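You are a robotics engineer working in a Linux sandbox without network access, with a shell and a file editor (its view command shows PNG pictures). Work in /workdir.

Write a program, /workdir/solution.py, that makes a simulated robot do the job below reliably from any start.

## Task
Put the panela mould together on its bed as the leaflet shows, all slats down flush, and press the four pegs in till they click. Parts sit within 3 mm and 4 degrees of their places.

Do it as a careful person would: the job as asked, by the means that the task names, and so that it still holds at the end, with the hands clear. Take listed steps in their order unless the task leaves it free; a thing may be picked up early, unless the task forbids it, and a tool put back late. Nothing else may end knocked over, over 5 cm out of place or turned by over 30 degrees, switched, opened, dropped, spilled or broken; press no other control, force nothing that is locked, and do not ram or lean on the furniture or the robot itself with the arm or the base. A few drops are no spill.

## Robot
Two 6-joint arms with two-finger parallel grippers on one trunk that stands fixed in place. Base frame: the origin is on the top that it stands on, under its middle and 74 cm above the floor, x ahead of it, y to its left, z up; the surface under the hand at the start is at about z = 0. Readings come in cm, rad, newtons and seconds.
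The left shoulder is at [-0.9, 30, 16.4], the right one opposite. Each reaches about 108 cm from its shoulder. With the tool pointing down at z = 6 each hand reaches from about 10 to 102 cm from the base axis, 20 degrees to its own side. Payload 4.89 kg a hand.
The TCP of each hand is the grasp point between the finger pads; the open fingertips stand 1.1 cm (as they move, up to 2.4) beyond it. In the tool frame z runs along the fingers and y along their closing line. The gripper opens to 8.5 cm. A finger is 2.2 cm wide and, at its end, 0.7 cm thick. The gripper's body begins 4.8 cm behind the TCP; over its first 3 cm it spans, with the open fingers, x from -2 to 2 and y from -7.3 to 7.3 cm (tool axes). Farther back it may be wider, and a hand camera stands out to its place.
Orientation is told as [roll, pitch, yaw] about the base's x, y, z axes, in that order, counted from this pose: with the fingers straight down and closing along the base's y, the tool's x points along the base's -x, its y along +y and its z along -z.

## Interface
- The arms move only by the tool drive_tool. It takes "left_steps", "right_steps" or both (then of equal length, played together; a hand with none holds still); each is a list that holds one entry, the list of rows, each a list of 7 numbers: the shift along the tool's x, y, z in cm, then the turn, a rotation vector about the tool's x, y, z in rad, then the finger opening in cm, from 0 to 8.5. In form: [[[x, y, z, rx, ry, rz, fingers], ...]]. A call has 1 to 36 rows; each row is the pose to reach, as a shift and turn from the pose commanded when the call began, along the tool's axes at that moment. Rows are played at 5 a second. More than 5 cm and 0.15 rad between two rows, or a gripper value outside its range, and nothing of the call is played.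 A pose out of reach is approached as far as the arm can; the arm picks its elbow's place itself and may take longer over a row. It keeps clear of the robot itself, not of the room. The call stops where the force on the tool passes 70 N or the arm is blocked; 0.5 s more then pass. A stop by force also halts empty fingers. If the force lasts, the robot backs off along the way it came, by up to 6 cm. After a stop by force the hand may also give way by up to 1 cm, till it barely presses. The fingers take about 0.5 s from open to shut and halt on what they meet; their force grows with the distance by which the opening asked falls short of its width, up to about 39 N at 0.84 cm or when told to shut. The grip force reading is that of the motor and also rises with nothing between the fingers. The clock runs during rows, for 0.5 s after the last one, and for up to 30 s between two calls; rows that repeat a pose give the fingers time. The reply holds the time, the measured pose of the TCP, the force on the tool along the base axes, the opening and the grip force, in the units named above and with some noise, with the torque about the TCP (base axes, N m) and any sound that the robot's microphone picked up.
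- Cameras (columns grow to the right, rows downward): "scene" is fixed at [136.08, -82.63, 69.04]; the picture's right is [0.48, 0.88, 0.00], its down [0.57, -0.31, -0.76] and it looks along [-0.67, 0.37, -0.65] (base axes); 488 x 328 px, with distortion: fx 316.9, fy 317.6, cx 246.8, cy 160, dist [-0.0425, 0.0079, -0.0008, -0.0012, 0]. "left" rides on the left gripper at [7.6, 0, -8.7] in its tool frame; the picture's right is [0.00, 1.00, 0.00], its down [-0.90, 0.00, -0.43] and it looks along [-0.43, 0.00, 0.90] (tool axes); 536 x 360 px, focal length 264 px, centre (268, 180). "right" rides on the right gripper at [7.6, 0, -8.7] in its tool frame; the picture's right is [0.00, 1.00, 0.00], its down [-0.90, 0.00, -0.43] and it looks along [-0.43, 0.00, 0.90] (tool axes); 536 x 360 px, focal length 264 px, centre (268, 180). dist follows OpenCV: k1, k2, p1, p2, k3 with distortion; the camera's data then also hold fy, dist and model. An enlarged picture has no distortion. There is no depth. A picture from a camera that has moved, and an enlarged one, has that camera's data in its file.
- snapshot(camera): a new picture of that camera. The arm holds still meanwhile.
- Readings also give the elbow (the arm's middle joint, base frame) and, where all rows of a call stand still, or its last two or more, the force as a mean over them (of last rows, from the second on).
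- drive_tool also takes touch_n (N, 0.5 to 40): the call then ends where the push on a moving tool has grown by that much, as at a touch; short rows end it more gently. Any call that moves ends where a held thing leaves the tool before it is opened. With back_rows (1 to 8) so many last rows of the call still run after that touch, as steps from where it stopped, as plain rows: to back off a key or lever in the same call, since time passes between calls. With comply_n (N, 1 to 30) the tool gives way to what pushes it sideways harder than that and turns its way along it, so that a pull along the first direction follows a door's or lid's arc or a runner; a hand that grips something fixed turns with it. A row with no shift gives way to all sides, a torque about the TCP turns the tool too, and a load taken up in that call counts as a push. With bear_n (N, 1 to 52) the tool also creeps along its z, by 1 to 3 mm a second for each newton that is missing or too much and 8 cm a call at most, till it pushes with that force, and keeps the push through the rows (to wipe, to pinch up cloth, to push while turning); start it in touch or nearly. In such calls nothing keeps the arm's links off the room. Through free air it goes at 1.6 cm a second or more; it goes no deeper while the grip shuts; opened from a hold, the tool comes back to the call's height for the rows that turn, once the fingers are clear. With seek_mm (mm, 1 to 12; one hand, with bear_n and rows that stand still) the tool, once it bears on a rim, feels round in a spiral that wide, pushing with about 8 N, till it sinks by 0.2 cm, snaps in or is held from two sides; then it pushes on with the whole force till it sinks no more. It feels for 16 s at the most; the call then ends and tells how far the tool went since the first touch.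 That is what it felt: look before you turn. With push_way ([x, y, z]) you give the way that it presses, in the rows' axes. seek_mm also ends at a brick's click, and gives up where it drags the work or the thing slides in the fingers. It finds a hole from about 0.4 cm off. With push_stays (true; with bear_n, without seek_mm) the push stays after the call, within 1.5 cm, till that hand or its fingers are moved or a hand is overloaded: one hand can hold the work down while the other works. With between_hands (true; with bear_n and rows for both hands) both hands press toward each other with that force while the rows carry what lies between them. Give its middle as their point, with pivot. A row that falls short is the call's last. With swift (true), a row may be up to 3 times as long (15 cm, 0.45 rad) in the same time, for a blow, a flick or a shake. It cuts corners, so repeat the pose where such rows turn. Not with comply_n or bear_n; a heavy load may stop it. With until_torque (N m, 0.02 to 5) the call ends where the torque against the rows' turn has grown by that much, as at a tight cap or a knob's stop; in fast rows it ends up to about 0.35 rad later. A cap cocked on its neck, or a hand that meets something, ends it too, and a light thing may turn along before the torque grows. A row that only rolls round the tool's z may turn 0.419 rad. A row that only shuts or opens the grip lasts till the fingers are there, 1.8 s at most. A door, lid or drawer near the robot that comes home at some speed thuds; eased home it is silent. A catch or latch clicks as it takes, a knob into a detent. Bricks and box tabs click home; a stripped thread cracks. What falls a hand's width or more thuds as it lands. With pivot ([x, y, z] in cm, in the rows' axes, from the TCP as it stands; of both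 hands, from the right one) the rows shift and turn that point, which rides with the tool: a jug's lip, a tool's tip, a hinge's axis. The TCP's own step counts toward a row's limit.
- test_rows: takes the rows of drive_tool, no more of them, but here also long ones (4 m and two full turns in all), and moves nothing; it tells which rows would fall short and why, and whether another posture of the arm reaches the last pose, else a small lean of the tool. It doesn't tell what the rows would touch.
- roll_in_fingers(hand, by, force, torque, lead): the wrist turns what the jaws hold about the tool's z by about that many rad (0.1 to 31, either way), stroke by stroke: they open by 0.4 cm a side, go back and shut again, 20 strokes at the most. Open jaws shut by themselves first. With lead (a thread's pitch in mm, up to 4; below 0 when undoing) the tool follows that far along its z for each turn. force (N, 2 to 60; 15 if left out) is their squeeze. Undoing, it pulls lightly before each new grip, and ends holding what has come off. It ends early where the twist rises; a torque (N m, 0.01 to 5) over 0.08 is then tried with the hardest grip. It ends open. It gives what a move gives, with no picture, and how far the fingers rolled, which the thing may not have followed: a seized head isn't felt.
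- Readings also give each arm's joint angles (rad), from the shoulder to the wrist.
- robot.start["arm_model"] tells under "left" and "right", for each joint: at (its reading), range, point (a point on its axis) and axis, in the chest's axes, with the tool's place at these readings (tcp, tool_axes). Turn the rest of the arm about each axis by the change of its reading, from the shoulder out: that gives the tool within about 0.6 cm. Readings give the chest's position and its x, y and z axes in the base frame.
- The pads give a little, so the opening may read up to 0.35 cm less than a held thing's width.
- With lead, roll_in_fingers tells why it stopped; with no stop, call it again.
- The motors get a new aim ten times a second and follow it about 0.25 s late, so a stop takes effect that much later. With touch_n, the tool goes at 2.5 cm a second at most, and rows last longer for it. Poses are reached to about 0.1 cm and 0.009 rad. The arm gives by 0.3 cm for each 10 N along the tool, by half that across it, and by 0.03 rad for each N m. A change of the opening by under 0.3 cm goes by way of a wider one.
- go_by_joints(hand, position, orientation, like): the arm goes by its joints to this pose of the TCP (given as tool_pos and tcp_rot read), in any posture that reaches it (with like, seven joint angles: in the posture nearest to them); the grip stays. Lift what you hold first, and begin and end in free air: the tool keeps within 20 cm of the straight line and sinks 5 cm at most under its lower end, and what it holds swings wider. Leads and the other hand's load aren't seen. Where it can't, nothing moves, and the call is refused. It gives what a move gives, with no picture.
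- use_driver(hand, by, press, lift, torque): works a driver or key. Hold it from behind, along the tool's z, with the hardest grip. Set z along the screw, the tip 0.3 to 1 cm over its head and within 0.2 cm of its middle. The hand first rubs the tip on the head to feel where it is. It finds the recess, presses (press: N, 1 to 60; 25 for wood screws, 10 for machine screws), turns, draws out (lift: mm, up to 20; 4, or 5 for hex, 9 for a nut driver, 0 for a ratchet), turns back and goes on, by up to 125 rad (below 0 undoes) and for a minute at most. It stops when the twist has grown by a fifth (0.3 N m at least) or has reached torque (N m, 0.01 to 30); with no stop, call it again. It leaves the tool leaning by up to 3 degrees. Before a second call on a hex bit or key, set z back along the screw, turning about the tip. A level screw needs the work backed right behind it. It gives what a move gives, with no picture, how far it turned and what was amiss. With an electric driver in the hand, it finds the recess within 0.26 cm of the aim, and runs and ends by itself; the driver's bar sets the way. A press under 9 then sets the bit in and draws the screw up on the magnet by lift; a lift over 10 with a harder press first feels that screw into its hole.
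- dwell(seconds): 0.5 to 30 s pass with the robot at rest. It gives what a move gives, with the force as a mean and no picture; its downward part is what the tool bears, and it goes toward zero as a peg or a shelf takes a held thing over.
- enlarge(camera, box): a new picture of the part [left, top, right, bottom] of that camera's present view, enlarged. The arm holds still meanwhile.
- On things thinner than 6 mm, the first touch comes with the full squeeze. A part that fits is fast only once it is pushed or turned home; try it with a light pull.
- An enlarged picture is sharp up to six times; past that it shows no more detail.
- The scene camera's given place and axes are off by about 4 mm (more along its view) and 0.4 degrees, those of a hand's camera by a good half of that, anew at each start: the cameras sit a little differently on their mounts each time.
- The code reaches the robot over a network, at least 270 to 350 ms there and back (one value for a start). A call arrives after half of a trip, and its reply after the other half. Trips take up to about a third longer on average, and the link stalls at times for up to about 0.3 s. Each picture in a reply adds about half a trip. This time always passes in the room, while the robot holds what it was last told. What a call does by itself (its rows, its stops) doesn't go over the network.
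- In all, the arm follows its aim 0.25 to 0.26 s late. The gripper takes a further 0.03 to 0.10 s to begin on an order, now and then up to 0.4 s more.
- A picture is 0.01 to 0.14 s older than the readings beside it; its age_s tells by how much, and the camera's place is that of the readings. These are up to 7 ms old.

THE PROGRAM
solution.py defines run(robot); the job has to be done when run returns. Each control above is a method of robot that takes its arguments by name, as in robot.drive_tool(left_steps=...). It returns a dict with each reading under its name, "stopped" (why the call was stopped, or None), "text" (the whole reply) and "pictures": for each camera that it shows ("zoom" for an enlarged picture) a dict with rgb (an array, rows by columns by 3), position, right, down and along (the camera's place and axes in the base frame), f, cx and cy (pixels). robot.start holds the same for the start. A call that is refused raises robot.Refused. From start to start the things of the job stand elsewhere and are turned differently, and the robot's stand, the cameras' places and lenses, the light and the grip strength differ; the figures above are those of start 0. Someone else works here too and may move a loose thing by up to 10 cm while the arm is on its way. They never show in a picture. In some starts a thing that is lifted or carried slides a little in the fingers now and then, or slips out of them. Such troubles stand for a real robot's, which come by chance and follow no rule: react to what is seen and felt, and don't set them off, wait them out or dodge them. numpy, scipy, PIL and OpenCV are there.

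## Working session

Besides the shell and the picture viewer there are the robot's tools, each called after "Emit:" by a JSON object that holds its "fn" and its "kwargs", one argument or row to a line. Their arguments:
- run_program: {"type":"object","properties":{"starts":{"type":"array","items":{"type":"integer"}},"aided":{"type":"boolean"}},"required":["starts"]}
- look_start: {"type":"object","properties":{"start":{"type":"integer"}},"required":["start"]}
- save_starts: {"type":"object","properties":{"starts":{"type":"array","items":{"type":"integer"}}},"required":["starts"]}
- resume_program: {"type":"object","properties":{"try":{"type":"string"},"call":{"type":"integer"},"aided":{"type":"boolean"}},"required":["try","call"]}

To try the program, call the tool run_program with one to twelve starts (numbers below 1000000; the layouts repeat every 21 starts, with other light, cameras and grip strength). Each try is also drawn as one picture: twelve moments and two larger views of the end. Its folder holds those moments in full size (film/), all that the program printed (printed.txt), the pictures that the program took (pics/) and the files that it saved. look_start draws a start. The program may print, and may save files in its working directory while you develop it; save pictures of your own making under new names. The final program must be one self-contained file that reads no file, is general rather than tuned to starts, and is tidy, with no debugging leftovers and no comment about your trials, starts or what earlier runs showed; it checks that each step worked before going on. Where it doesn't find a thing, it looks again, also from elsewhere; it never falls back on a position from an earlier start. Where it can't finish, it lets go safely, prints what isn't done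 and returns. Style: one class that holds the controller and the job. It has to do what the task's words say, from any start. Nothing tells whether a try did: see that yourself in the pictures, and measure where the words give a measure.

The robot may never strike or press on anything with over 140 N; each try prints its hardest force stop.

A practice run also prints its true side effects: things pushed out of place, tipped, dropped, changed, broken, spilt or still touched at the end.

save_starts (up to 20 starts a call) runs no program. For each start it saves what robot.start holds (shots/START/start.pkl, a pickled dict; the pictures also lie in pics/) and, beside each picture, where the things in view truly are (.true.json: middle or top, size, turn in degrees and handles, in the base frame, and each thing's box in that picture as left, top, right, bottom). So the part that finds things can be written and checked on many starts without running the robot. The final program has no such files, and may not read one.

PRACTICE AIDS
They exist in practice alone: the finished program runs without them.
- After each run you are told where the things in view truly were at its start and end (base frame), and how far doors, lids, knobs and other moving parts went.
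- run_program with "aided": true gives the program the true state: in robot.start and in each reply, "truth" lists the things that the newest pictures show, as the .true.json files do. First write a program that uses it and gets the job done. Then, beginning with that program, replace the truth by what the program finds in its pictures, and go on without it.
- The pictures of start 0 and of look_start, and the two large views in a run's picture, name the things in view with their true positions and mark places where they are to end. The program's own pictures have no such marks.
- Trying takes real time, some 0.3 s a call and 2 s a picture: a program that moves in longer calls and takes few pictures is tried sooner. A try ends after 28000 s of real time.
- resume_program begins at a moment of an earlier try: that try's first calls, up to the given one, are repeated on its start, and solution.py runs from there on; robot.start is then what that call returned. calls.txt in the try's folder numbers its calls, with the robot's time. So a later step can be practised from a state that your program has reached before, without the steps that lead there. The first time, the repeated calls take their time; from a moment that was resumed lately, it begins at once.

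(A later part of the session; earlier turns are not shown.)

```bash
cd /workdir && ls && cat src/a_geo.py && cat src/b_shapes.py
```

```text
base.py
data
dev.py
dims.py
ex.py
gt.pkl
gt.py
kin.py
lt.py
mk.sh
mont.py
pics
pv.py
runs
shots
solution.py
src
start0
t1.py
t2.py
v
"""Assemble the panela mould: long slats, cross slats, end beams, then the four pegs.

Lengths are in cm and angles in rad. A pose is a 4 x 4 matrix in the base frame. A slat's own
x runs along it and its z points up as it sits in the mould; a peg's origin is the middle of its
head and its z points from the tip to the head.
"""
from itertools import combinations, product
from types import SimpleNamespace as Record

import cv2
import numpy as np
from scipy.spatial.transform import Rotation

# ---------------------------------------------------------------- poses

DEG = np.pi / 180
X, Y, Z = np.eye(3)
DOWN = np.diag([-1.0, 1.0, -1.0])  # the tool's axes at roll = pitch = yaw = 0
CORNERS = np.array(list(product((-1.0, 1.0), repeat=3)))


def norm(v):
    return np.linalg.norm(v, axis=-1)


def unit(v):
    return v / np.maximum(norm(v), 1e-9)[..., None]


def turn(vector):
    """Rotation matrix of a rotation vector."""
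    return cv2.Rodrigues(np.asarray(vector, float))[0]


def turn_of(matrix):
    return Rotation.from_matrix(matrix[:3, :3]).as_rotvec()


def turn_onto(a, b):
    """The least rotation that takes the direction a to b."""
    axis = np.cross(a, b)
    return turn(unit(axis) * np.arctan2(norm(axis), a @ b))


def pose(place=(0, 0, 0), axes=None):
    matrix = np.eye(4)
    matrix[:3, 3] = place
    if axes is not None:
        matrix[:3, :3] = axes
    return matrix


def inverse(matrix):
    return pose(-matrix[:3, :3].T @ matrix[:3, 3], matrix[:3, :3].T)


def carry(matrix, points):
    return np.asarray(points) @ matrix[:3, :3].T + matrix[:3, 3]


def shifted(matrix, by):
    return pose(by) @ matrix


def heading(vector):
    return np.arctan2(vector[1], vector[0])


def wrap(angle):
    return (angle + np.pi) % (2 * np.pi) - np.pi


def spaced(low, high, step):
    """Evenly spaced numbers from low to high, at most step apart."""
    return np.linspace(low, high, int(np.ceil((high - low) / step - 1e-9)) + 1)


# ---------------------------------------------------------------- solids
# A solid is a set of boxes: (their poses, their half sizes).


def box(xs, ys, zs, frame=np.eye(4)):
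    low, high = np.sort([xs, ys, zs], axis=1).T
    return (frame @ pose((low + high) / 2))[None], ((high - low) / 2)[None]


def joined(solids):
    solids = [(np.empty((0, 4, 4)), np.empty((0, 3))), *solids]
    return tuple(np.concatenate(column) for column in zip(*solids))


def moved(matrix, solid):
    return matrix @ solid[0], solid[1]


def within(solid, points):
    """The points in each box's own frame: boxes x points x 3."""
    return (points[None] - solid[0][:, None, :3, 3]) @ solid[0][:, :3, :3]


def distance(solid, points):
    """Signed distance of each point from the solid."""
    if not len(solid[1]):
        return np.full(len(points), 99.0)
    over = np.abs(within(solid, points)) - solid[1][:, None]
    return (norm(np.maximum(over, 0)) + np.minimum(over.max(axis=2), 0)).min(axis=0)


def hidden(solid, points, eye, shrink):
    """Which points the solid hides from the eye."""
    if not len(solid[1]) or not len(points):
        return np.zeros(len(points), bool)
    start = within(solid, points)
    way = within(solid, eye[None]) - start + 1e-9
    half = np.maximum(solid[1][:, None] - shrink, 0.01)
    a, b = (-half - start) / way, (half - start) / way
    enter, leave = np.minimum(a, b).max(axis=2), np.maximum(a, b).min(axis=2)
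    return ((enter < leave) & (leave > 0) & (enter < 1)).any(axis=0)


def skin(solid, step):
    """Points on the faces of the boxes, and the faces' normals."""
    points, normals = [], []
    for frame, half in zip(*solid):
        grid = np.array(list(product(*[spaced(-h, h, step) for h in half])))
        outside = np.sign(grid) * (np.abs(grid) > half - 1e-6)
        keep = outside.any(axis=1)
        points.append(carry(frame, grid[keep]))
        normals.append(unit(outside[keep]) @ frame[:3, :3].T)
    return np.concatenate(points), np.concatenate(normals)


# ---------------------------------------------------------------- the things of the job
# An outline is an array of edge samples: place, direction and the normals of the two faces.

SLAT_HEIGHT = 3.6
PLAY = 0.15  # a notch is this much wider than what it takes
BEVEL = 0.2
BED_TOP = 3.2
LONG_AT = (-6.2, 0.0, 6.2)  # across the bed
CROSS_AT = (-3.5, 3.5)  # along the bed
BEAM_AT = (-11.0, 11.0)
HOLE_AT = (-9.1, 9.1)  # along a beam
HOLE_RADIUS = 0.55
HEAD_RADIUS, HEAD_HALF, SHAFT_RADIUS, PEG_TIP = 1.0, 1.0, 0.48, 6.0
BOARD_TOP = 1.0
RACK_AT, RACK_HALF, RACK_TOP = 8.6, 1.75, 4.6
RACK_HOLES = (-10.5, -3.5, 3.5, 10.5)


def edge(a, b, first, second, step):
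    count = max(1, round(norm(b - a) / step))
    share = (np.arange(count)[:, None] + 0.5) / count
    rest = np.broadcast_to([unit(b - a), first, second], (count, 3, 3))
    return np.concatenate([(a + share * (b - a))[:, None], rest], axis=1)


def prism(profile, ys, frame=np.eye(4), step=0.4):
    """Outline of an anticlockwise (x, z) profile drawn out along y."""
    corners = np.array([(x, 0.0, z) for x, z in profile])
    onward = np.roll(corners, -1, axis=0)
    normals = unit(np.cross(Y, onward - corners))
    edges = []
    for i, (a, b) in enumerate(zip(corners, onward)):
        edges.append(edge(a + ys[0] * Y, a + ys[1] * Y, normals[i - 1], normals[i], step))
        if norm(b - a) > 2 * BEVEL:
            edges += [edge(a + y * Y, b + y * Y, normals[i], side, step) for y, side in zip(ys, (-Y, Y))]
    outline = np.concatenate(edges) @ frame[:3, :3].T
    outline[:, 0] += frame[:3, 3]
    return outline


def block(xs, ys, zs, frame=np.eye(4), step=0.4):
    return prism([(xs[0], zs[0]), (xs[1], zs[0]), (xs[1], zs[1]), (xs[0], zs[1])], ys, frame, step)


def ring(centre, radius, normal=Z, count=12):
    angles = np.arange(count) * 2 * np.pi / count
    out = np.stack([np.cos(angles), np.sin(angles), 0 * angles], axis=1)
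    face = np.broadcast_to(normal, out.shape)
    return np.stack([centre + radius * out, np.cross(Z, out), face, face], axis=1)


def shape(colour, outline, solid, patches, rests, **more):
    """patches: points on the faces with their normals. rests: the ways it can lie, each as
    (axes, height of the origin over the support, points on long edges that run along x)."""
    return Record(colour=colour, outline=outline, solid=solid, patches=patches, rests=rests,
                  skin=skin(solid, 0.7)[0], **more)


def slat_shape(colour, length, thickness, notches, notches_up, holes=()):
    x, y, z = length / 2, thickness / 2, SLAT_HEIGHT / 2
    frame = np.eye(4) if notches_up else pose(axes=turn(np.pi * X))
    profile, stops = [(-x, -z), (x, -z), (x, z)], [x]
    for middle, takes in sorted(notches, reverse=True):
        a, b = middle + (takes + PLAY) / 2, middle - (takes + PLAY) / 2
        profile += [(a + BEVEL, z), (a, z - BEVEL), (a, 0), (b, 0), (b, z - BEVEL), (b - BEVEL, z)]
        stops += [a, b]
    teeth = list(zip(stops[::2], stops[1::2] + [-x]))
    outline = [prism(profile + [(-x, z)], (-y, y), frame)]
    outline += [ring((at, 0, side * z), HOLE_RADIUS, side * Z) for at in holes for side in (-1, 1)]
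    solid = joined([box((-x, x), (-y, y), (-z, 0), frame)] + [box(t, (-y, y), (0, z), frame) for t in teeth])
    patches = []
    for at in spaced(0.7 - x, x - 0.7, 1.2):
        for side in (1, -1) if any(b + 0.4 < at < a - 0.4 for a, b in teeth) else (-1,):
            patches += [[(at, way * y, side * z / 2), way * Y] for way in (-1, 1)]
            if all(abs(at - hole) > 0.9 for hole in holes):
                patches.append([(at, 0, side * z), side * Z])
    long_edges = CORNERS[:4] * (0, y, z)
    rests = [(turn(quarter * np.pi / 2 * X), y if quarter % 2 else z, long_edges) for quarter in range(4)]
    return shape(colour, np.concatenate(outline), solid, np.array(patches) @ frame[:3, :3].T, rests,
                 half=np.array([x, y, z]))


def flat_patches(xs, ys, z, frame=np.eye(4)):
    return np.array([[carry(frame, (x, y, z)), frame[:3, 2]] for x in xs for y in ys])


def bed_shape():
    x, y, top = 15.48, 11.2, BED_TOP + 1.2
    outline = [block((-x, x), (-y, y), (0, BED_TOP), step=0.7)]
    solid = [box((-x, x), (-y, y), (0, BED_TOP))]
    outline += [ring((a, b, BED_TOP), HOLE_RADIUS, count=20) for a in BEAM_AT for b in HOLE_AT]
    for end in (0, np.pi):
        frame = pose(axes=turn(end * Z))
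        bar = [(14.08, BED_TOP), (x, BED_TOP), (x, top), (14.4, top), (14.08, top - 0.3)]
        outline.append(prism(bar, (-8.5, 8.5), frame, 0.6))
        solid.append(box((14.08, x), (-8.5, 8.5), (BED_TOP, top), frame))
        frame = frame @ pose(axes=turn(-np.pi / 2 * Z))
        for a, b in ((-8.5, -6.875), (-5.525, -0.675), (0.675, 5.525), (6.875, 8.5)):
            tooth = [(a, BED_TOP), (b, BED_TOP), (b, top - 0.3), (b - 0.3, top), (a + 0.3, top), (a, top - 0.3)]
            outline.append(prism(tooth, (12.47, 14.08), frame, 0.5))
            solid.append(box((a, b), (12.47, 14.08), (BED_TOP, top), frame))
    patches = flat_patches((-14, -7, 0, 7, 14), (-10, 10), BED_TOP)
    rests = [(np.eye(3), 0.0, np.array([(0, -y, BED_TOP), (0, y, BED_TOP)]))]
    return shape("grey", np.concatenate(outline), joined(solid), patches, rests, half=np.array([x, y, top]))


def board_shape(rack):
    """A board that slats are laid out on; one of the two carries the rack for the pegs."""
    x, y = 15.0, 13.0
    outline, solid = [block((-x, x), (-y, y), (0, BOARD_TOP), step=0.8)], [box((-x, x), (-y, y), (0, BOARD_TOP))]
    patches = flat_patches((-14, -7, 0, 7, 14), (-12, -4, 4, 12), BOARD_TOP)
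    edges = np.array([(0, -y, BOARD_TOP), (0, y, BOARD_TOP)])
    if rack:
        sizes = (-13, 13), (RACK_AT - RACK_HALF, RACK_AT + RACK_HALF), (BOARD_TOP, RACK_TOP)
        outline += [block(*sizes, step=0.6)] + [ring((at, RACK_AT, RACK_TOP), HOLE_RADIUS) for at in RACK_HOLES]
        solid.append(box(*sizes))
        patches = flat_patches((-12, -7, 0, 7, 12), (RACK_AT - 1, RACK_AT + 1), RACK_TOP)
        edges = np.array([(0, RACK_AT - RACK_HALF, RACK_TOP), (0, RACK_AT + RACK_HALF, RACK_TOP)])
    rests = [(turn(end * Z), 0.0, edges) for end in ((0, np.pi) if rack else (0,))]
    return shape("pale" if rack else "grey", np.concatenate(outline), joined(solid), patches, rests,
                 half=np.array([x, y, RACK_TOP]))


def leaflet_shape():
    """A sheet that leans back from its lower edge, on a foot."""
    x, length, depth = 21.0, 30.0, 19.3
    sheet = pose((0, 0, 0.1), turn(62 * DEG * X))
    outline = block((-x, x), (0, length), (-0.2, 0), sheet, 1.0)
    steps = [box((-x, x), (0.53 * h, depth), (0, h)) for h in (4.0, 10.0, 16.0)]
    solid = joined([box((-x, x), (0, length), (-0.3, 0), sheet), box((-x, x), (0, depth), (0, 0.3))] + steps)
    patches = flat_patches((-20, -10, 0, 10, 20), (1, 13.5, 25.5), 0, sheet)
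    edges = carry(sheet, [(0, 0, 0), (0, length, 0)])
    rests = [(turn(end * Z), 0.0, edges) for end in (0, np.pi)]
    return shape("white", outline, solid, patches, rests, half=np.array([x, depth, length]))


def peg_shape():
    """A peg's outline depends on where it is seen from; see peg_outline."""
    sizes = (HEAD_RADIUS * 0.85, (-HEAD_HALF, HEAD_HALF)), (SHAFT_RADIUS * 0.85, (-PEG_TIP, -HEAD_HALF))
    solid = joined([box((-r, r), (-r, r), zs, pose(axes=turn(angle * Z)))
                    for r, zs in sizes for angle in (0, np.pi / 4)])
    axis = np.array([[(0, 0, z), (0, 0, 0)] for z in (0.5, 0, -0.5, -1.5, -2.3, -3.1, -3.9, -4.7, -5.4)])
    return shape("black", None, solid, axis, [], half=np.array([1, 1, PEG_TIP]))


def peg_outline(eye):
    """The silhouette of a peg as seen from eye, in the peg's frame."""
    toward = unit(eye * (1, 1, 0) + 1e-6)
    edges = []
    for radius, zs in ((HEAD_RADIUS, (-HEAD_HALF, HEAD_HALF - 0.2)), (SHAFT_RADIUS, (0.7 - PEG_TIP, -HEAD_HALF))):
        near = min(radius / max(norm(eye[:2]), 1e-6), 1)
        for side in (-1, 1):
            out = radius * (near * toward + side * np.sqrt(1 - near ** 2) * np.cross(Z, toward))
            edges.append(edge(out + zs[0] * Z, out + zs[1] * Z, unit(eye), unit(eye), 0.22))
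    for radius, z, below, above in ((0.8, HEAD_HALF, 45, 90), (HEAD_RADIUS, HEAD_HALF - 0.2, 0, 45),
                                    (HEAD_RADIUS, -HEAD_HALF, -90, 0), (0.25, -PEG_TIP, -90, -16)):
        rim = ring((0, 0, z), radius, count=24)
        out = np.cross(rim[:, 1], Z)
        facing = [((np.cos(a * DEG) * out + np.sin(a * DEG) * Z) * (eye - rim[:, 0])).sum(axis=1) > 0
                  for a in (below, above)]
        rim[:, 2:] = unit(eye)
        edges.append(rim[facing[0] != facing[1]])
    return np.concatenate(edges)


LONG_NOTCHES = [(at, 1.2) for at in CROSS_AT] + [(at, 2.2) for at in BEAM_AT]
CROSS_NOTCHES = [(at, 1.2) for at in LONG_AT]
SHAPES = {
    "bed": bed_shape(),
    "rack": board_shape(True),
    "board": board_shape(False),
    "leaflet": leaflet_shape(),
    "long slat": slat_shape("pale", 28.0, 1.2, LONG_NOTCHES, True),
    "cross slat": slat_shape("red", 17.0, 1.2, CROSS_NOTCHES, False),
    "end beam": slat_shape("red", 21.0, 2.2, CROSS_NOTCHES, False, HOLE_AT),
    "peg": peg_shape(),
}
PARTS = {"long slat": 3, "cross slat": 2, "end beam": 2, "peg": 4}  # in the leaflet's order
FIXTURES = ("bed", "rack", "board", "leaflet")


def solid_of(things):
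    return joined([moved(thing.pose, SHAPES[thing.kind].solid) for thing in things])


# ---------------------------------------------------------------- the hand

CAMERA = pose((7.6, 0, -8.7), np.array([Y, unit(np.array([-0.9029, 0, -0.4298])),
                                        unit(np.array([-0.4298, 0, 0.9029]))]).T)
WIDEST = 8.5


def fingertip(opening):
    """How far the fingertips stand beyond the TCP."""
    return -3.37 + np.sqrt(5.77 ** 2 - (opening / 2 - 0.6) ** 2)


def link(a, b, half_x, radius):
    """A box along the line between two (y, z) points of the tool frame."""
    a, b = np.array([0, *a]), np.array([0, *b])
    way = unit(b - a)
    frame = pose(a, np.array([X, way, np.cross(X, way)]).T)
    return box((-half_x, half_x), (-radius, norm(b - a) + radius), (-radius, radius), frame)


def fingers(opening):
    y, tip = opening / 2, fingertip(opening)
    knee = (5.6 + 0.11 * opening, -6.2 - 0.28 * opening)
    finger = joined([box((-1.1, 1.1), (y, y + 0.7), (tip - 3.75, tip)),
                     box((-0.75, 0.75), (y + 0.7, y + 1.35), (tip - 4, tip - 0.6)),
                     link((y + 0.7, tip - 4.45), (y + 2.6, tip - 5.05), 1.4, 0.55),
                     link((y + 2.6, tip - 5.05), knee, 1.5, 0.6),
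                     link((y + 0.7, tip - 4.5), (1.3, -7.7), 1.95, 0.6)])
    return joined([finger, moved(pose(axes=turn(np.pi * Z)), finger), box((-1.6, 1.6), (-2.6, 2.6), (-8, -4.8))])


BODY = joined([box((-2, 2), (-4.3, 4.3), (-10, -6.5)), box((-5.6, -3), (-1.8, 1.8), (-12, -8.3)),
               box((-1.6, 1.6), (-1.5, 1.5), (-2.8, 0.1), CAMERA), box((3.5, 7), (-0.6, 0.6), (-12.8, -10.3))])
```

```bash
cd /workdir && cat src/c_see.py && cat dev.py && cat kin.py && cat base.py && cat ex.py && cat mk.sh
```

```text
# ---------------------------------------------------------------- pictures


def make_view(picture, camera, mount=np.eye(4), opening=None, tool=None):
    """Prepare a picture for measuring. mount corrects the camera's given pose."""
    rgb, f = picture["rgb"], picture["f"]
    centre = np.array([picture["cx"], picture["cy"]]) - 0.5
    if np.any(picture.get("dist", 0)):
        lens = np.array([[f, 0, centre[0]], [0, picture.get("fy", f), centre[1]], [0, 0, 1]])
        plain = np.array([[f, 0, centre[0]], [0, f, centre[1]], [0, 0, 1]])
        rgb = cv2.undistort(rgb, lens, np.array(picture["dist"], float), None, plain)
    axes = Rotation.from_matrix(np.array([picture["right"], picture["down"], picture["along"]]).T).as_matrix()
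    given = pose(picture["position"], axes)
    view = Record(camera=camera, given=given, pose=given @ mount, f=f, centre=centre, rgb=rgb,
                  size=np.array(rgb.shape[1::-1]), clear=np.ones(rgb.shape[:2], np.uint8), maps={})
    smooth = cv2.GaussianBlur(rgb.astype(np.float32), (0, 0), 0.7)
    dx, dy = (cv2.Scharr(smooth, cv2.CV_32F, *order) / 32 for order in ((1, 0), (0, 1)))
    level = cv2.blur(smooth.mean(axis=2), (7, 7)) + 25
    view.slopes = np.dstack([(dx * dx).mean(axis=2), (dx * dy).mean(axis=2), (dy * dy).mean(axis=2), level])
    if opening is not None:
        tool = given @ inverse(CAMERA) if tool is None else tool
        for frame, half in zip(*moved(tool, fingers(opening))):
            corners = project(view, carry(frame, CORNERS * (half + 0.12)))
            cv2.fillConvexPoly(view.clear, cv2.convexHull(np.clip(corners, -9e3, 9e3).astype(np.int32)), 0)
    return view


def project(view, points):
    local = (points - view.pose[:3, 3]) @ view.pose[:3, :3]
    return view.f * local[..., :2] / np.maximum(local[..., 2:], 1e-3) + view.centre


def rays(view, pixels):
    local = np.concatenate([(pixels - view.centre) / view.f, np.ones_like(pixels[..., :1])], axis=-1)
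    return local @ view.pose[:3, :3].T


def lookup(image, pixels):
    """The image's values at the nearest pixels, 0 outside it."""
    u, v = np.rint(np.clip(pixels[..., 0], -1, 9e3)).astype(int), np.rint(np.clip(pixels[..., 1], -1, 9e3)).astype(int)
    inside = (u >= 0) & (v >= 0) & (u < image.shape[1]) & (v < image.shape[0])
    return image[v * inside, u * inside] * inside


def in_sight(view, pixels, border=3):
    return (lookup(view.clear, pixels) > 0) & ((pixels > border) & (pixels < view.size - 1 - border)).all(axis=-1)


def seen_edges(view, kind, place, others):
    """The samples of a thing's outline that the view should show: places and directions."""
    eye = carry(inverse(place), view.pose[:3, 3])
    outline = peg_outline(eye) if kind == "peg" else SHAPES[kind].outline
    facing = (outline[:, 2:] * unit(eye - outline[:, :1])).sum(axis=2).max(axis=1) > 0.05
    outline = outline[facing & (norm(np.cross(outline[:, 1], unit(eye - outline[:, 0]))) > 0.3)]
    outline = outline[in_sight(view, project(view, carry(place, outline[:, 0])))]
    outline = outline[~hidden(SHAPES[kind].solid, outline[:, 0], eye, 0.11 if kind == "peg" else 0.16)]
    outline = outline[~hidden(others, carry(place, outline[:, 0]), view.pose[:3, 3], 0.02)]
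    return outline[:, :2]


def match_edges(view, place, samples, reach):
    """Search up to reach across each sample for the picture's edge. Returns the samples' places,
    the pixels they move per cm, the offsets found in pixels, and a weight for each."""
    points = carry(place, samples[:, 0])
    reach = float(np.clip(round(reach * view.f / norm(points - view.pose[:3, 3]).mean()), 1.5, 20))
    pixels = project(view, points)
    along = unit(project(view, points + 0.02 * samples[:, 1] @ place[:3, :3].T) - pixels)
    across = along[:, ::-1] * (1, -1)
    steps = np.arange(-reach - 1, reach + 1.1, 0.5)
    grid = (pixels[:, None] + steps[:, None] * across[:, None]).astype(np.float32)
    xx, xy, yy, level = np.moveaxis(cv2.remap(view.slopes, grid, None, cv2.INTER_CUBIC), 2, 0)
    a, b = across[:, :1], across[:, 1:]
    energy = a * a * xx + 2 * a * b * xy + b * b * yy
    slope = np.sqrt(np.maximum(energy, 0))
    contrast = np.sqrt(np.maximum(energy - 3 * (xx + yy - energy), 0)) / np.maximum(level, 25)
    peak = (slope[:, 1:-1] >= slope[:, :-2]) & (slope[:, 1:-1] > slope[:, 2:])
    clearness = peak * (contrast ** 2 / (contrast ** 2 + 0.025 ** 2))[:, 1:-1]
    best = (clearness * np.exp(-0.7 * (steps[1:-1] / reach) ** 2)).argmax(axis=1)
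    row = np.arange(len(best))
    before, top, after = (slope[row, best + k] for k in range(3))
    offset = steps[best + 1] + np.clip(0.25 * (after - before) / np.maximum(2 * top - before - after, 1e-6), -0.3, 0.3)
    local = (points - view.pose[:3, 3]) @ view.pose[:3, :3]
    inward = -(across * local[:, :2]).sum(axis=1, keepdims=True) / local[:, 2:]
    gain = view.f / local[:, 2:] * np.hstack([across, inward]) @ view.pose[:3, :3].T
    return points, gain, offset, clearness[row, best] / (1 + (offset / (0.45 * reach)) ** 2) ** 2, reach


def nudged(place, change):
    return pose(place[:3, 3] + change[:3], turn(change[3:]) @ place[:3, :3])


FLAT = np.array([3, 3, 1e-3, 1e-4, 1e-4, 0.3])  # how far a fit may move what stands on the bench
LOOSE = np.array([1.5, 1.5, 1.5, 0.25, 0.25, 0.25])


def fit(kind, place, views, others=joined([]), reaches=(0.8, 0.5, 0.25, 0.1), spread=None):
    """Move a thing's pose till its outline lies on the edges in the views.

    spread (6 numbers, or their covariance) tells how far it is likely to be from where it starts."""
    spread = (FLAT if kind in FIXTURES else LOOSE) if spread is None else spread
    prior = np.diag(spread ** -2.0) if spread.ndim == 1 else np.linalg.inv(spread)
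    first = place
    for reach in reaches:
        samples = [(view, seen_edges(view, kind, place, others)) for view in views]
        for _ in range(2):
            away = np.concatenate([place[:3, 3] - first[:3, 3], turn_of(place @ inverse(first))])
            normal, pull = prior.copy(), -prior @ away
            for view, seen in samples:
                if len(seen) > 3:
                    points, gain, offset, weight, span = match_edges(view, place, seen, reach)
                    rows = np.hstack([gain, np.cross(points - place[:3, 3], gain)])
                    weight = weight / span ** 2
                    normal += rows.T @ (rows * weight[:, None])
                    pull += rows.T @ (offset * weight)
            place = nudged(place, np.linalg.solve(normal, pull))
    return place


def calibrate(things, views, mount, spread=(0.3, 0.006)):
    """Fit how a camera sits on its mount, along with the poses of things that several views show."""
    count = 6 * len(things)
    prior = np.concatenate([FLAT if t.kind in FIXTURES else LOOSE for t in things] + [np.repeat(spread, 3)]) ** -2.0
    for reach in (0.7, 0.7, 0.5, 0.5, 0.3, 0.3, 0.2, 0.2, 0.1, 0.1, 0.1):
        normal, pull = np.diag(prior), np.zeros(count + 6)
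        pull[count:] = -prior[count:] * np.concatenate([mount[:3, 3], turn_of(mount)])
        for (i, thing), view in product(enumerate(things), views):
            seen = seen_edges(view, thing.kind, thing.pose, solid_of(t for t in things if t is not thing))
            if len(seen) > 3:
                points, gain, offset, weight, span = match_edges(view, thing.pose, seen, reach)
                rows = np.zeros((len(seen), count + 6))
                rows[:, 6 * i:6 * i + 6] = np.hstack([gain, np.cross(points - thing.pose[:3, 3], gain)])
                rows[:, count:count + 3] = -gain @ view.given[:3, :3]
                rows[:, count + 3:] = -np.cross(points - view.pose[:3, 3], gain) @ view.given[:3, :3]
                weight = weight / span ** 2
                normal += rows.T @ (rows * weight[:, None])
                pull += rows.T @ (offset * weight)
        change = np.linalg.solve(normal, pull)
        for i, thing in enumerate(things):
            thing.pose = nudged(thing.pose, change[6 * i:6 * i + 6])
        mount = nudged(mount, change[count:])
        for view in views:
            view.pose = view.given @ mount
    return mount
import json,glob,os,time,sys
for _f in sorted(glob.glob('/workdir/src/[a-e]_*.py')): exec(compile(open(_f).read(),_f,'exec'))
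np.set_printoptions(precision=3,suppress=True,linewidth=160)
from pv import load,save,ortho
def pic(v): return dict(position=v.pose[:3,3],right=v.pose[:3,0],down=v.pose[:3,1],along=v.pose[:3,2],f=v.f,cx=v.centre[0]+.5,cy=v.centre[1]+.5,rgb=v.rgb)
def views_of(d,pat='*[te].png',opening=8.5):
    return [make_view(load(f),'right',opening=opening) for f in sorted(glob.glob(f'{d}/pics/{pat}')) if not os.path.basename(f).startswith('000')]
NAMES={'panela mould bed':'bed','long slat board':'rack','cross slat board':'board','mould leaflet':'leaflet','locking peg':'peg'}
def truth(s): 
    T=json.load(open(f'/workdir/data/{s}/truth.json'))
    for t in T: t['kind']=NAMES.get(t['name'],t['name'])
    return [t for t in T if 'yaw' in t]
def fixture(t):
    c=np.array(t['centre'])*(1,1,0); y=t['yaw']*DEG
    if t['kind']=='bed': return pose(c,turn(y*Z))
    if t['kind']=='leaflet': return pose(c,turn(y*Z))@pose((0,-9.65,0))
    return pose(c,turn((y-np.pi/2)*Z))
def draw(v,things,k=2,col=(0,255,0)):
    I=cv2.resize(v.rgb,None,fx=k,fy=k,interpolation=cv2.INTER_CUBIC)
    c,_=cv2.findContours(cv2.resize(v.clear,None,fx=k,fy=k),0,1); cv2.drawContours(I,c,-1,(0,0,255))
    for t in things:
        s=seen_edges(v,t.kind,t.pose,solid_of(o for o in things if o is not t))
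        for p in project(v,carry(t.pose,s[:,0])):
            cv2.circle(I,tuple(np.rint(((p+.5)*k-.5)*16).astype(int)),12,getattr(t,'col',col),-1,cv2.LINE_AA,4)
    return I
def grid(L,nc):
    h=max(i.shape[0] for i in L);w=max(i.shape[1] for i in L);W=np.zeros((h*((len(L)+nc-1)//nc),w*nc,3),np.uint8)
    for k,i in enumerate(L): W[(k//nc)*h:(k//nc)*h+i.shape[0],(k%nc)*w:(k%nc)*w+i.shape[1]]=i
    return W
import numpy as np, pickle
from base import *
def fk(m,q):
    R=np.eye(3);t=np.zeros(3);pts=[]
    for a,p,d in zip(m['axis'],m['point'],np.array(q)-m['at']):
        a=np.array(a);p=np.array(p); pts.append(R@p+t)
        Q=Rot.from_rotvec(a*d).as_matrix(); t=t+R@(p-Q@p); R=R@Q
    return R@m['tcp']+t+[0,0,16.4],R@np.array(m['tool_axes']).T,np.array(pts)+[0,0,16.4]
def ik(h,p,R):
    sg=1 if h=='right' else -1
    M=np.diag([1,sg,1.]);p=M@p;R=M@R@M
    w=p-24.2*R[:,2]-[6,-42,16.4]
    r=np.hypot(w[0],w[1])
    if r<14: return None
    q0=np.arctan2(w[1],w[0])-np.arcsin(13.4/r)
    f=np.array([np.cos(q0),np.sin(q0),0]);n=np.array([-f[1],f[0],0])
    o=np.cross(R[:,2],n);o/=np.linalg.norm(o)
    q5=np.arccos(np.clip(R[:,2]@n,-1,1))
    u=w-10*o;x,z=u@f,u[2]
    c=(x*x+z*z-42.5**2-39.2**2)/(2*42.5*39.2)
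    if abs(c)>1: return None
    q3=np.arccos(c);q1=np.arctan2(x,z)-np.arctan2(39.2*np.sin(q3),42.5+39.2*c)
    q4=q1+q3+np.pi/2-np.arctan2(o@f,o[2]); q4=(q4+1.35)%(2*np.pi)-1.35
    q6=np.arctan2(o@R[:,1],-o@R[:,0])
    return np.array([q0,q1,0,q3,q4,q5,q6])
CAMP=np.array([7.6,0,-8.7]);CAMR=np.array([[0,1,0],[-.9029,0,-.4298],[-.4298,0,.9029]]).T
def look(target,dist,az,el):
    "camera at dist from the target, heading az, looking down by el"
    al=np.array([np.cos(az)*np.cos(el),np.sin(az)*np.cos(el),-np.sin(el)])
    ri=np.array([-np.sin(az),np.cos(az),0]); C=np.array([ri,np.cross(al,ri),al]).T
    R=C@CAMR.T; R=Rot.from_matrix(R).as_matrix()
    return np.array(target)-dist*al-R@CAMP,R
if __name__=='__main__':
    s=pickle.load(open('shots/5/start.pkl','rb'))
    for h in('left','right'):
        m=s['arm_model'][h]
        for i in range(5):
            q=np.array(m['at'])+np.random.uniform(-.5,.5,7);q[2]=0
            p,R,_=fk(m,q);print(np.round(ik(h,p,R)-q,3))
    print(ik('right',np.array([65.86,-37.02,16.02]),rpy2R([-0.005,0.171,-2.354])))
    print(look([0,0,0],20,0,64.5*D))
import numpy as np, json
from scipy.spatial.transform import Rotation as Rot
R0=np.diag([-1.,1,-1])
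def rpy2R(r): return Rot.from_euler('xyz',r).as_matrix()@R0
def R2rpy(R): return Rot.from_matrix(R@R0).as_euler('xyz')
def rz(a): return Rot.from_euler('z',a).as_matrix()
def ry(a): return Rot.from_euler('y',a).as_matrix()
def rx(a): return Rot.from_euler('x',a).as_matrix()
D=np.pi/180
class B:
    def __init__(s,robot):
        s.r=robot; s.last=robot.start; s.g={'left':8.5,'right':8.5}
    def pose(s,h): return np.array(s.last[h+'_tool_pos']),rpy2R(s.last[h+'_tcp_rot'])
    def move(s,h,p,R,g=None,step=4,rstep=.13,**k):
        if g is not None: s.g[h]=g
        p0,Ra=s.pose(h); d=Ra.T@(np.array(p)-p0); w=Rot.from_matrix(Ra.T@R).as_rotvec()
        n=int(max(1,np.ceil(np.linalg.norm(d)/step),np.ceil(np.linalg.norm(w)/rstep)))
        rows=[[*(d*(i+1)/n),*(w*(i+1)/n),s.g[h]] for i in range(n)]
        rows=[[float(x) for x in r] for r in rows]
        s.last=s.r.drive_tool(**{h+'_steps':[rows]},**k)
        return s.last
def split(R):
    z=-R[:,2]; ax=np.cross([0,0,1],z); s=np.linalg.norm(ax)
    v=ax/max(s,1e-9)*np.arctan2(s,z[2]); Y=Rot.from_rotvec(-v).as_matrix()@R@R0
    return v,np.arctan2(Y[1,0],Y[0,0])
def join(v,y): return Rot.from_rotvec(v).as_matrix()@rz(y)@R0
class E(B):
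    def goto(s,h,p,R,g=None):
        if g is not None: s.g[h]=g
        p0,Ra=s.pose(h); v0,y0=split(Ra); v1,y1=split(R); sg=1 if h=='right' else -1
        qa,qb=ik(h,p0,Ra),ik(h,np.array(p),R)
        if qb is None: print('unreachable',p); return False
        want=sg*((qb[0]-qa[0])-(qb[6]-qa[6])); dy=(y1-y0-want+np.pi)%(2*np.pi)-np.pi+want
        n=int(max(1,np.ceil(np.linalg.norm(p-p0)/4.5),np.ceil((abs(dy)+np.linalg.norm(v1-v0))/.14)))
        P=[(p0+(p-p0)*t,join(v0+(v1-v0)*t,y0+dy*t)) for t in np.arange(1,n+1)/n]
        pc,Rc=p0,Ra
        while P:
            c,P=P[:20],P[20:]
            rows=[[float(x) for x in (*(Rc.T@(a-pc)),*Rot.from_matrix(Rc.T@b).as_rotvec(),s.g[h])] for a,b in c]
            if not P: rows.append(rows[-1])
            s.last=s.r.drive_tool(**{h+'_steps':[rows]}); pc,Rc=c[-1]
            if s.last['stopped']: print('STOP',s.last['stopped'])
        return True
    def view(s,h,t,dist,az,el,zooms=(),snap=True):
        p,R=look(t,dist,az*D,el*D)
        if not s.goto(h,p,R): return
        if snap: s.r.snapshot(camera=h)
        for (x,y,k) in zooms:
            s.r.enlarge(camera=h,box=[int(x-268/k),int(y-180/k),int(x+268/k),int(y+180/k)])
(cat base.py; sed -e '/^from base/d' -e '/^if __name__/,$d' kin.py; cat ex.py; cat) > solution.py
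```

```bash
cd /workdir && cat t1.py && cat t2.py && cat gt.py && cat pv.py && cat solution.py | tail -50 && ls data/0 data/0/pics
```

```text
from gt import *
import dev
G=pickle.load(open('gt.pkl','rb'))
for gam in (1,1.5,2.2):
    E=[];B=[]
    for s in range(0,21,3):
        S=views_of(f'data/{s}','*right.png');Zs=views_of(f'data/{s}','*zoom.png')
        for v in S+Zs:
            lin=cv2.GaussianBlur((v.rgb.astype(np.float32)/128)**gam*128,(0,0),.7)
            dx, dy = (cv2.Scharr(lin, cv2.CV_32F, *order) / 32 for order in ((1, 0), (0, 1)))
            lv=cv2.blur(lin.mean(axis=2),(7,7)); lv=(lv+25**gam/128**(gam-1))*gam
            v.slopes=np.dstack([(dx * dx).mean(axis=2), (dx * dy).mean(axis=2), (dy * dy).mean(axis=2), lv]).astype(np.float32)
        th=[Record(kind=k,pose=p,true=t) for k,p,t in G[s][1]]
        bed=[t for t in th if t.kind=='bed']; m=calibrate(bed,Zs+S,np.eye(4))
        B.append(bed[0].pose[:2,3]-bed[0].true[:2,3])
        for t in th:
            if t.kind in PARTS and abs(t.true[2,2])>.9999:
                p=fit(t.kind,t.pose,S,solid_of(o for o in th if o is not t),(.3,.1,.1)); E.append([list(PARTS).index(t.kind),*(p[:3,3]-t.true[:3,3]),np.arccos(p[2,2])/DEG])
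    E=np.array(E);print(gam,np.std(B,0))
    for k in range(4): print('  ',k,E[E[:,0]==k,1:].mean(0),E[E[:,0]==k,1:].std(0))
from gt import *
G=pickle.load(open('gt.pkl','rb'))
A={}
for s in range(21):
    S=views_of(f'data/{s}','*right.png'); th=[Record(kind=k,pose=p) for k,p,t in G[s][1]]; sol=solid_of(th)
    C={}
    for v in S:
        v.pose=v.given@G[s][0]; L=np.log(cv2.GaussianBlur(v.rgb.astype(np.float32),(0,0),.8)+4)
        F=np.dstack([L.mean(2),L[...,0]-L[...,1],L[...,1]-L[...,2]])
        def add(k,P,N,o):
            px=project(v,P); ok=in_sight(v,px)&~hidden(o,P+.05*N,v.pose[:3,3],.02)&(((N*unit(v.pose[:3,3]-P)).sum(1)>.3)|(norm(N)==0))
            q=np.rint(px[ok]).astype(int); C.setdefault(k,[]).append(F[q[:,1],q[:,0]])
        for t in th:
            pa=SHAPES[t.kind].patches; P=carry(t.pose,pa[:,0]);N=pa[:,1]@t.pose[:3,:3].T; o=solid_of(x for x in th if x is not t)
            up=N[:,2]>.7
            if t.kind=='peg': add('peg head',P[:3],N[:3],o); add('peg shaft',P[3:],N[3:],o)
            else:
                add(t.kind+' top',P[up],N[up],o)
                if (~up).any(): add(t.kind+' side',P[~up],N[~up],o)
        g=np.array([[(a+b)/2**.5,(b-a)/2**.5,0] for a in range(15,120,2) for b in range(-10,36,2)]); g=g[distance(sol,g)>1.5]
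        add('table',g,g*0+Z,sol)
    ref=np.median(np.concatenate(C['table']),0); print(s,ref,np.median(np.concatenate(C['leaflet top']),0),end='\n' if s%2 else ' ')
    for k in C: A.setdefault(k,[]).append(np.concatenate(C[k])-ref)
print()
for k in sorted(A):
    a=np.concatenate(A[k]); print('%-16s'%k,*[np.round(np.percentile(a[:,i],[2,15,50,85,98]),2) for i in range(3)])
pickle.dump(A,open('col.pkl','wb'))
from dims import *
import pickle
def rough(t,V):
    k=t['kind'];c=np.array(t['centre']);y=t['yaw']*DEG;ti=t['tilt']*DEG
    if k in FIXTURES: return fixture(t)
    C=[]
    for az in np.arange(0,360,10 if k=='peg' else 90)*DEG if ti>0 else [0]:
        R=turn(y*Z)@turn(ti*np.array([np.cos(az),np.sin(az),0])) if k!='peg' else turn(ti*np.array([np.cos(az),np.sin(az),0]))
        P=pose(c,R)@pose((0,0,2.5 if k=='peg' else 0)); sc=0;n=1
        for v in V:
            s=seen_edges(v,k,P,joined([]))
            if len(s)>3: w=match_edges(v,P,s,.3)[3]; sc+=w.sum(); n+=len(w)
        C.append((sc/n,P))
    return max(C,key=lambda c:c[0])[1]
def setup(s):
    S=views_of(f'data/{s}','*right.png');Zs=views_of(f'data/{s}','*zoom.png');T=truth(s)
    th=[Record(kind=t['kind'],pose=rough(t,S),t=t) for t in T]
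    return S,Zs,th
if __name__=='__main__':
    G={};it=[];E=[]
    for s in range(21):
        S,Zs,th=setup(s)
        for t in th: t.true=t.pose.copy()
        bed=[t for t in th if t.kind=='bed']
        m=calibrate(bed,Zs+S,np.eye(4))
        for t in th:
            if t.kind!='bed': t.pose=fit(t.kind,t.pose,S,solid_of(o for o in th if o is not t),(.5,.3,.1))
        e=np.array([t.pose[:3,3]-t.true[:3,3] for t in th if t.kind in PARTS and t.t['tilt']==0])
        print(s,m[:3,3],turn_of(m)/DEG,'bed',bed[0].pose[:2,3]-bed[0].true[:2,3],'parts',np.median(e,0),np.abs(e).max(0))
        G[s]=(m,[(t.kind,t.pose,t.true) for t in th])
        if s<6: it+=[(t,S,solid_of(o for o in th if o is not t)) for t in th if t.kind=='rack']
    offsets(it,.4,(1,0,0))
    pickle.dump(G,open('gt.pkl','wb'))
import numpy as np, json, cv2, glob
def load(f):
    p=json.load(open(f[:-4]+'.json')); p={k:(np.array(v) if isinstance(v,list) else v) for k,v in p.items()}
    p['rgb']=cv2.imread(f)[:,:,::-1].copy(); return p
def proj(p,X):
    d=np.asarray(X)-p['position']; z=d@p['along']; x=d@p['right']/z; y=d@p['down']/z
    if 'dist' in p:
        k1,k2,p1,p2,k3=p['dist']; r=x*x+y*y; s=1+k1*r+k2*r*r+k3*r**3
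        x,y=x*s+2*p1*x*y+p2*(r+2*x*x),y*s+p1*(r+2*y*y)+2*p2*x*y
    return np.stack([p['f']*x+p['cx'],p.get('fy',p['f'])*y+p['cy']],-1)
def ray(p,u,v):
    d=p['along']+(u-p['cx'])/p['f']*p['right']+(v-p['cy'])/p['f']*p['down']; return d/np.linalg.norm(d)
def hit(p,u,v,z):
    d=ray(p,u,v); return p['position']+d*(z-p['position'][2])/d[2]
def tri(L):
    A=np.zeros((3,3));b=np.zeros(3)
    for p,u,v in L:
        d=ray(p,u,v);M=np.eye(3)-np.outer(d,d);A+=M;b+=M@p['position']
    return np.linalg.solve(A,b)
def ortho(p,o,U,V,ur,vr,s=40,grid=True):
    us=np.arange(ur[0],ur[1],1/s);vs=np.arange(vr[0],vr[1],1/s)
    X=np.array(o)+us[None,:,None]*np.array(U)+vs[:,None,None]*np.array(V)
    m=(proj(p,X)-.5).astype(np.float32); I=cv2.remap(p['rgb'],m[...,0],m[...,1],cv2.INTER_CUBIC)
    if grid:
        for k in range(int(np.ceil(ur[0])),int(ur[1])+1):
            x=int(round((k-ur[0])*s)); I[::4,min(x,I.shape[1]-1)]=(0,255,255); cv2.putText(I,str(k),(x+2,12),0,.4,(255,255,255))
        for k in range(int(np.ceil(vr[0])),int(vr[1])+1):
            y=int(round((k-vr[0])*s)); I[min(y,I.shape[0]-1),::4]=(0,255,255); cv2.putText(I,str(k),(2,y+12),0,.4,(255,255,255))
    return I
def save(f,I): cv2.imwrite(f,I[:,:,::-1])
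    al=np.array([np.cos(az)*np.cos(el),np.sin(az)*np.cos(el),-np.sin(el)])
    ri=np.array([-np.sin(az),np.cos(az),0]); C=np.array([ri,np.cross(al,ri),al]).T
    R=C@CAMR.T; R=Rot.from_matrix(R).as_matrix()
    return np.array(target)-dist*al-R@CAMP,R
def split(R):
    z=-R[:,2]; ax=np.cross([0,0,1],z); s=np.linalg.norm(ax)
    v=ax/max(s,1e-9)*np.arctan2(s,z[2]); Y=Rot.from_rotvec(-v).as_matrix()@R@R0
    return v,np.arctan2(Y[1,0],Y[0,0])
def join(v,y): return Rot.from_rotvec(v).as_matrix()@rz(y)@R0
class E(B):
    def goto(s,h,p,R,g=None):
        if g is not None: s.g[h]=g
        p0,Ra=s.pose(h); v0,y0=split(Ra); v1,y1=split(R); sg=1 if h=='right' else -1
        qa,qb=ik(h,p0,Ra),ik(h,np.array(p),R)
        if qb is None: print('unreachable',p); return False
        want=sg*((qb[0]-qa[0])-(qb[6]-qa[6])); dy=(y1-y0-want+np.pi)%(2*np.pi)-np.pi+want
        n=int(max(1,np.ceil(np.linalg.norm(p-p0)/4.5),np.ceil((abs(dy)+np.linalg.norm(v1-v0))/.14)))
        P=[(p0+(p-p0)*t,join(v0+(v1-v0)*t,y0+dy*t)) for t in np.arange(1,n+1)/n]
        pc,Rc=p0,Ra
        while P:
            c,P=P[:20],P[20:]
            rows=[[float(x) for x in (*(Rc.T@(a-pc)),*Rot.from_matrix(Rc.T@b).as_rotvec(),s.g[h])] for a,b in c]
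            if not P: rows.append(rows[-1])
            s.last=s.r.drive_tool(**{h+'_steps':[rows]}); pc,Rc=c[-1]
            if s.last['stopped']: print('STOP',s.last['stopped'])
        return True
    def view(s,h,t,dist,az,el,zooms=(),snap=True):
        p,R=look(t,dist,az*D,el*D)
        if not s.goto(h,p,R): return
        if snap: s.r.snapshot(camera=h)
        for (x,y,k) in zooms:
            s.r.enlarge(camera=h,box=[int(x-268/k),int(y-180/k),int(x+268/k),int(y+180/k)])
def run(robot):
    b=E(robot); T=robot.start['truth']
    ab=lambda a,b,z:np.array([(a+b)/2**.5,(b-a)/2**.5,z])
    p,R=b.pose('right'); b.goto('right',np.array([p[0],p[1],36]),R)
    b.goto('left',np.array([38,38,36.]),R0)
    seen={}
    for a,bb,el in((26,14,72),(42,24,72),(58,14,72),(74,24,72),(90,14,72),(104,24,70),(114,14,64),(120,24,50)):
        p,R=look(ab(a,bb,0),(40 if el>55 else 32)/np.sin(el*D),-45*D,el*D)
        b.goto('right',p,R)
        r=robot.snapshot(camera='right')
        for t in r['truth']: seen[(t['name'],tuple(t['centre']))]=t
        if a==74: robot.snapshot(camera='scene')
    bed=[t for t in T if t['name']=='panela mould bed'][0]; c=np.array(bed['centre'])
    b.view('right',c,36,-45,60,[(268,160,1.6)],False)
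    b.view('right',c,34,45,75,[(268,160,1.6)],False)
    b.view('right',c,34,-135,75,[(268,160,1.6)],False)
    for t in T: seen[(t['name'],tuple(t['centre']))]=t
    json.dump(list(seen.values()),open('truth.json','w'))
data/0:
calls.txt
film
film.png
pics
printed.txt
solution.py
truth.json

data/0/pics:
000_left.json
000_left.png
000_right.json
000_right.png
000_scene.json
000_scene.png
005_right.json
005_right.png
007_right.json
007_right.png
010_right.json
010_right.png
012_right.json
012_right.png
013_scene.json
013_scene.png
015_right.json
015_right.png
017_right.json
017_right.png
020_right.json
020_right.png
022_right.json
022_right.png
025_zoom.json
025_zoom.png
027_zoom.json
027_zoom.png
031_zoom.json
031_zoom.png
```

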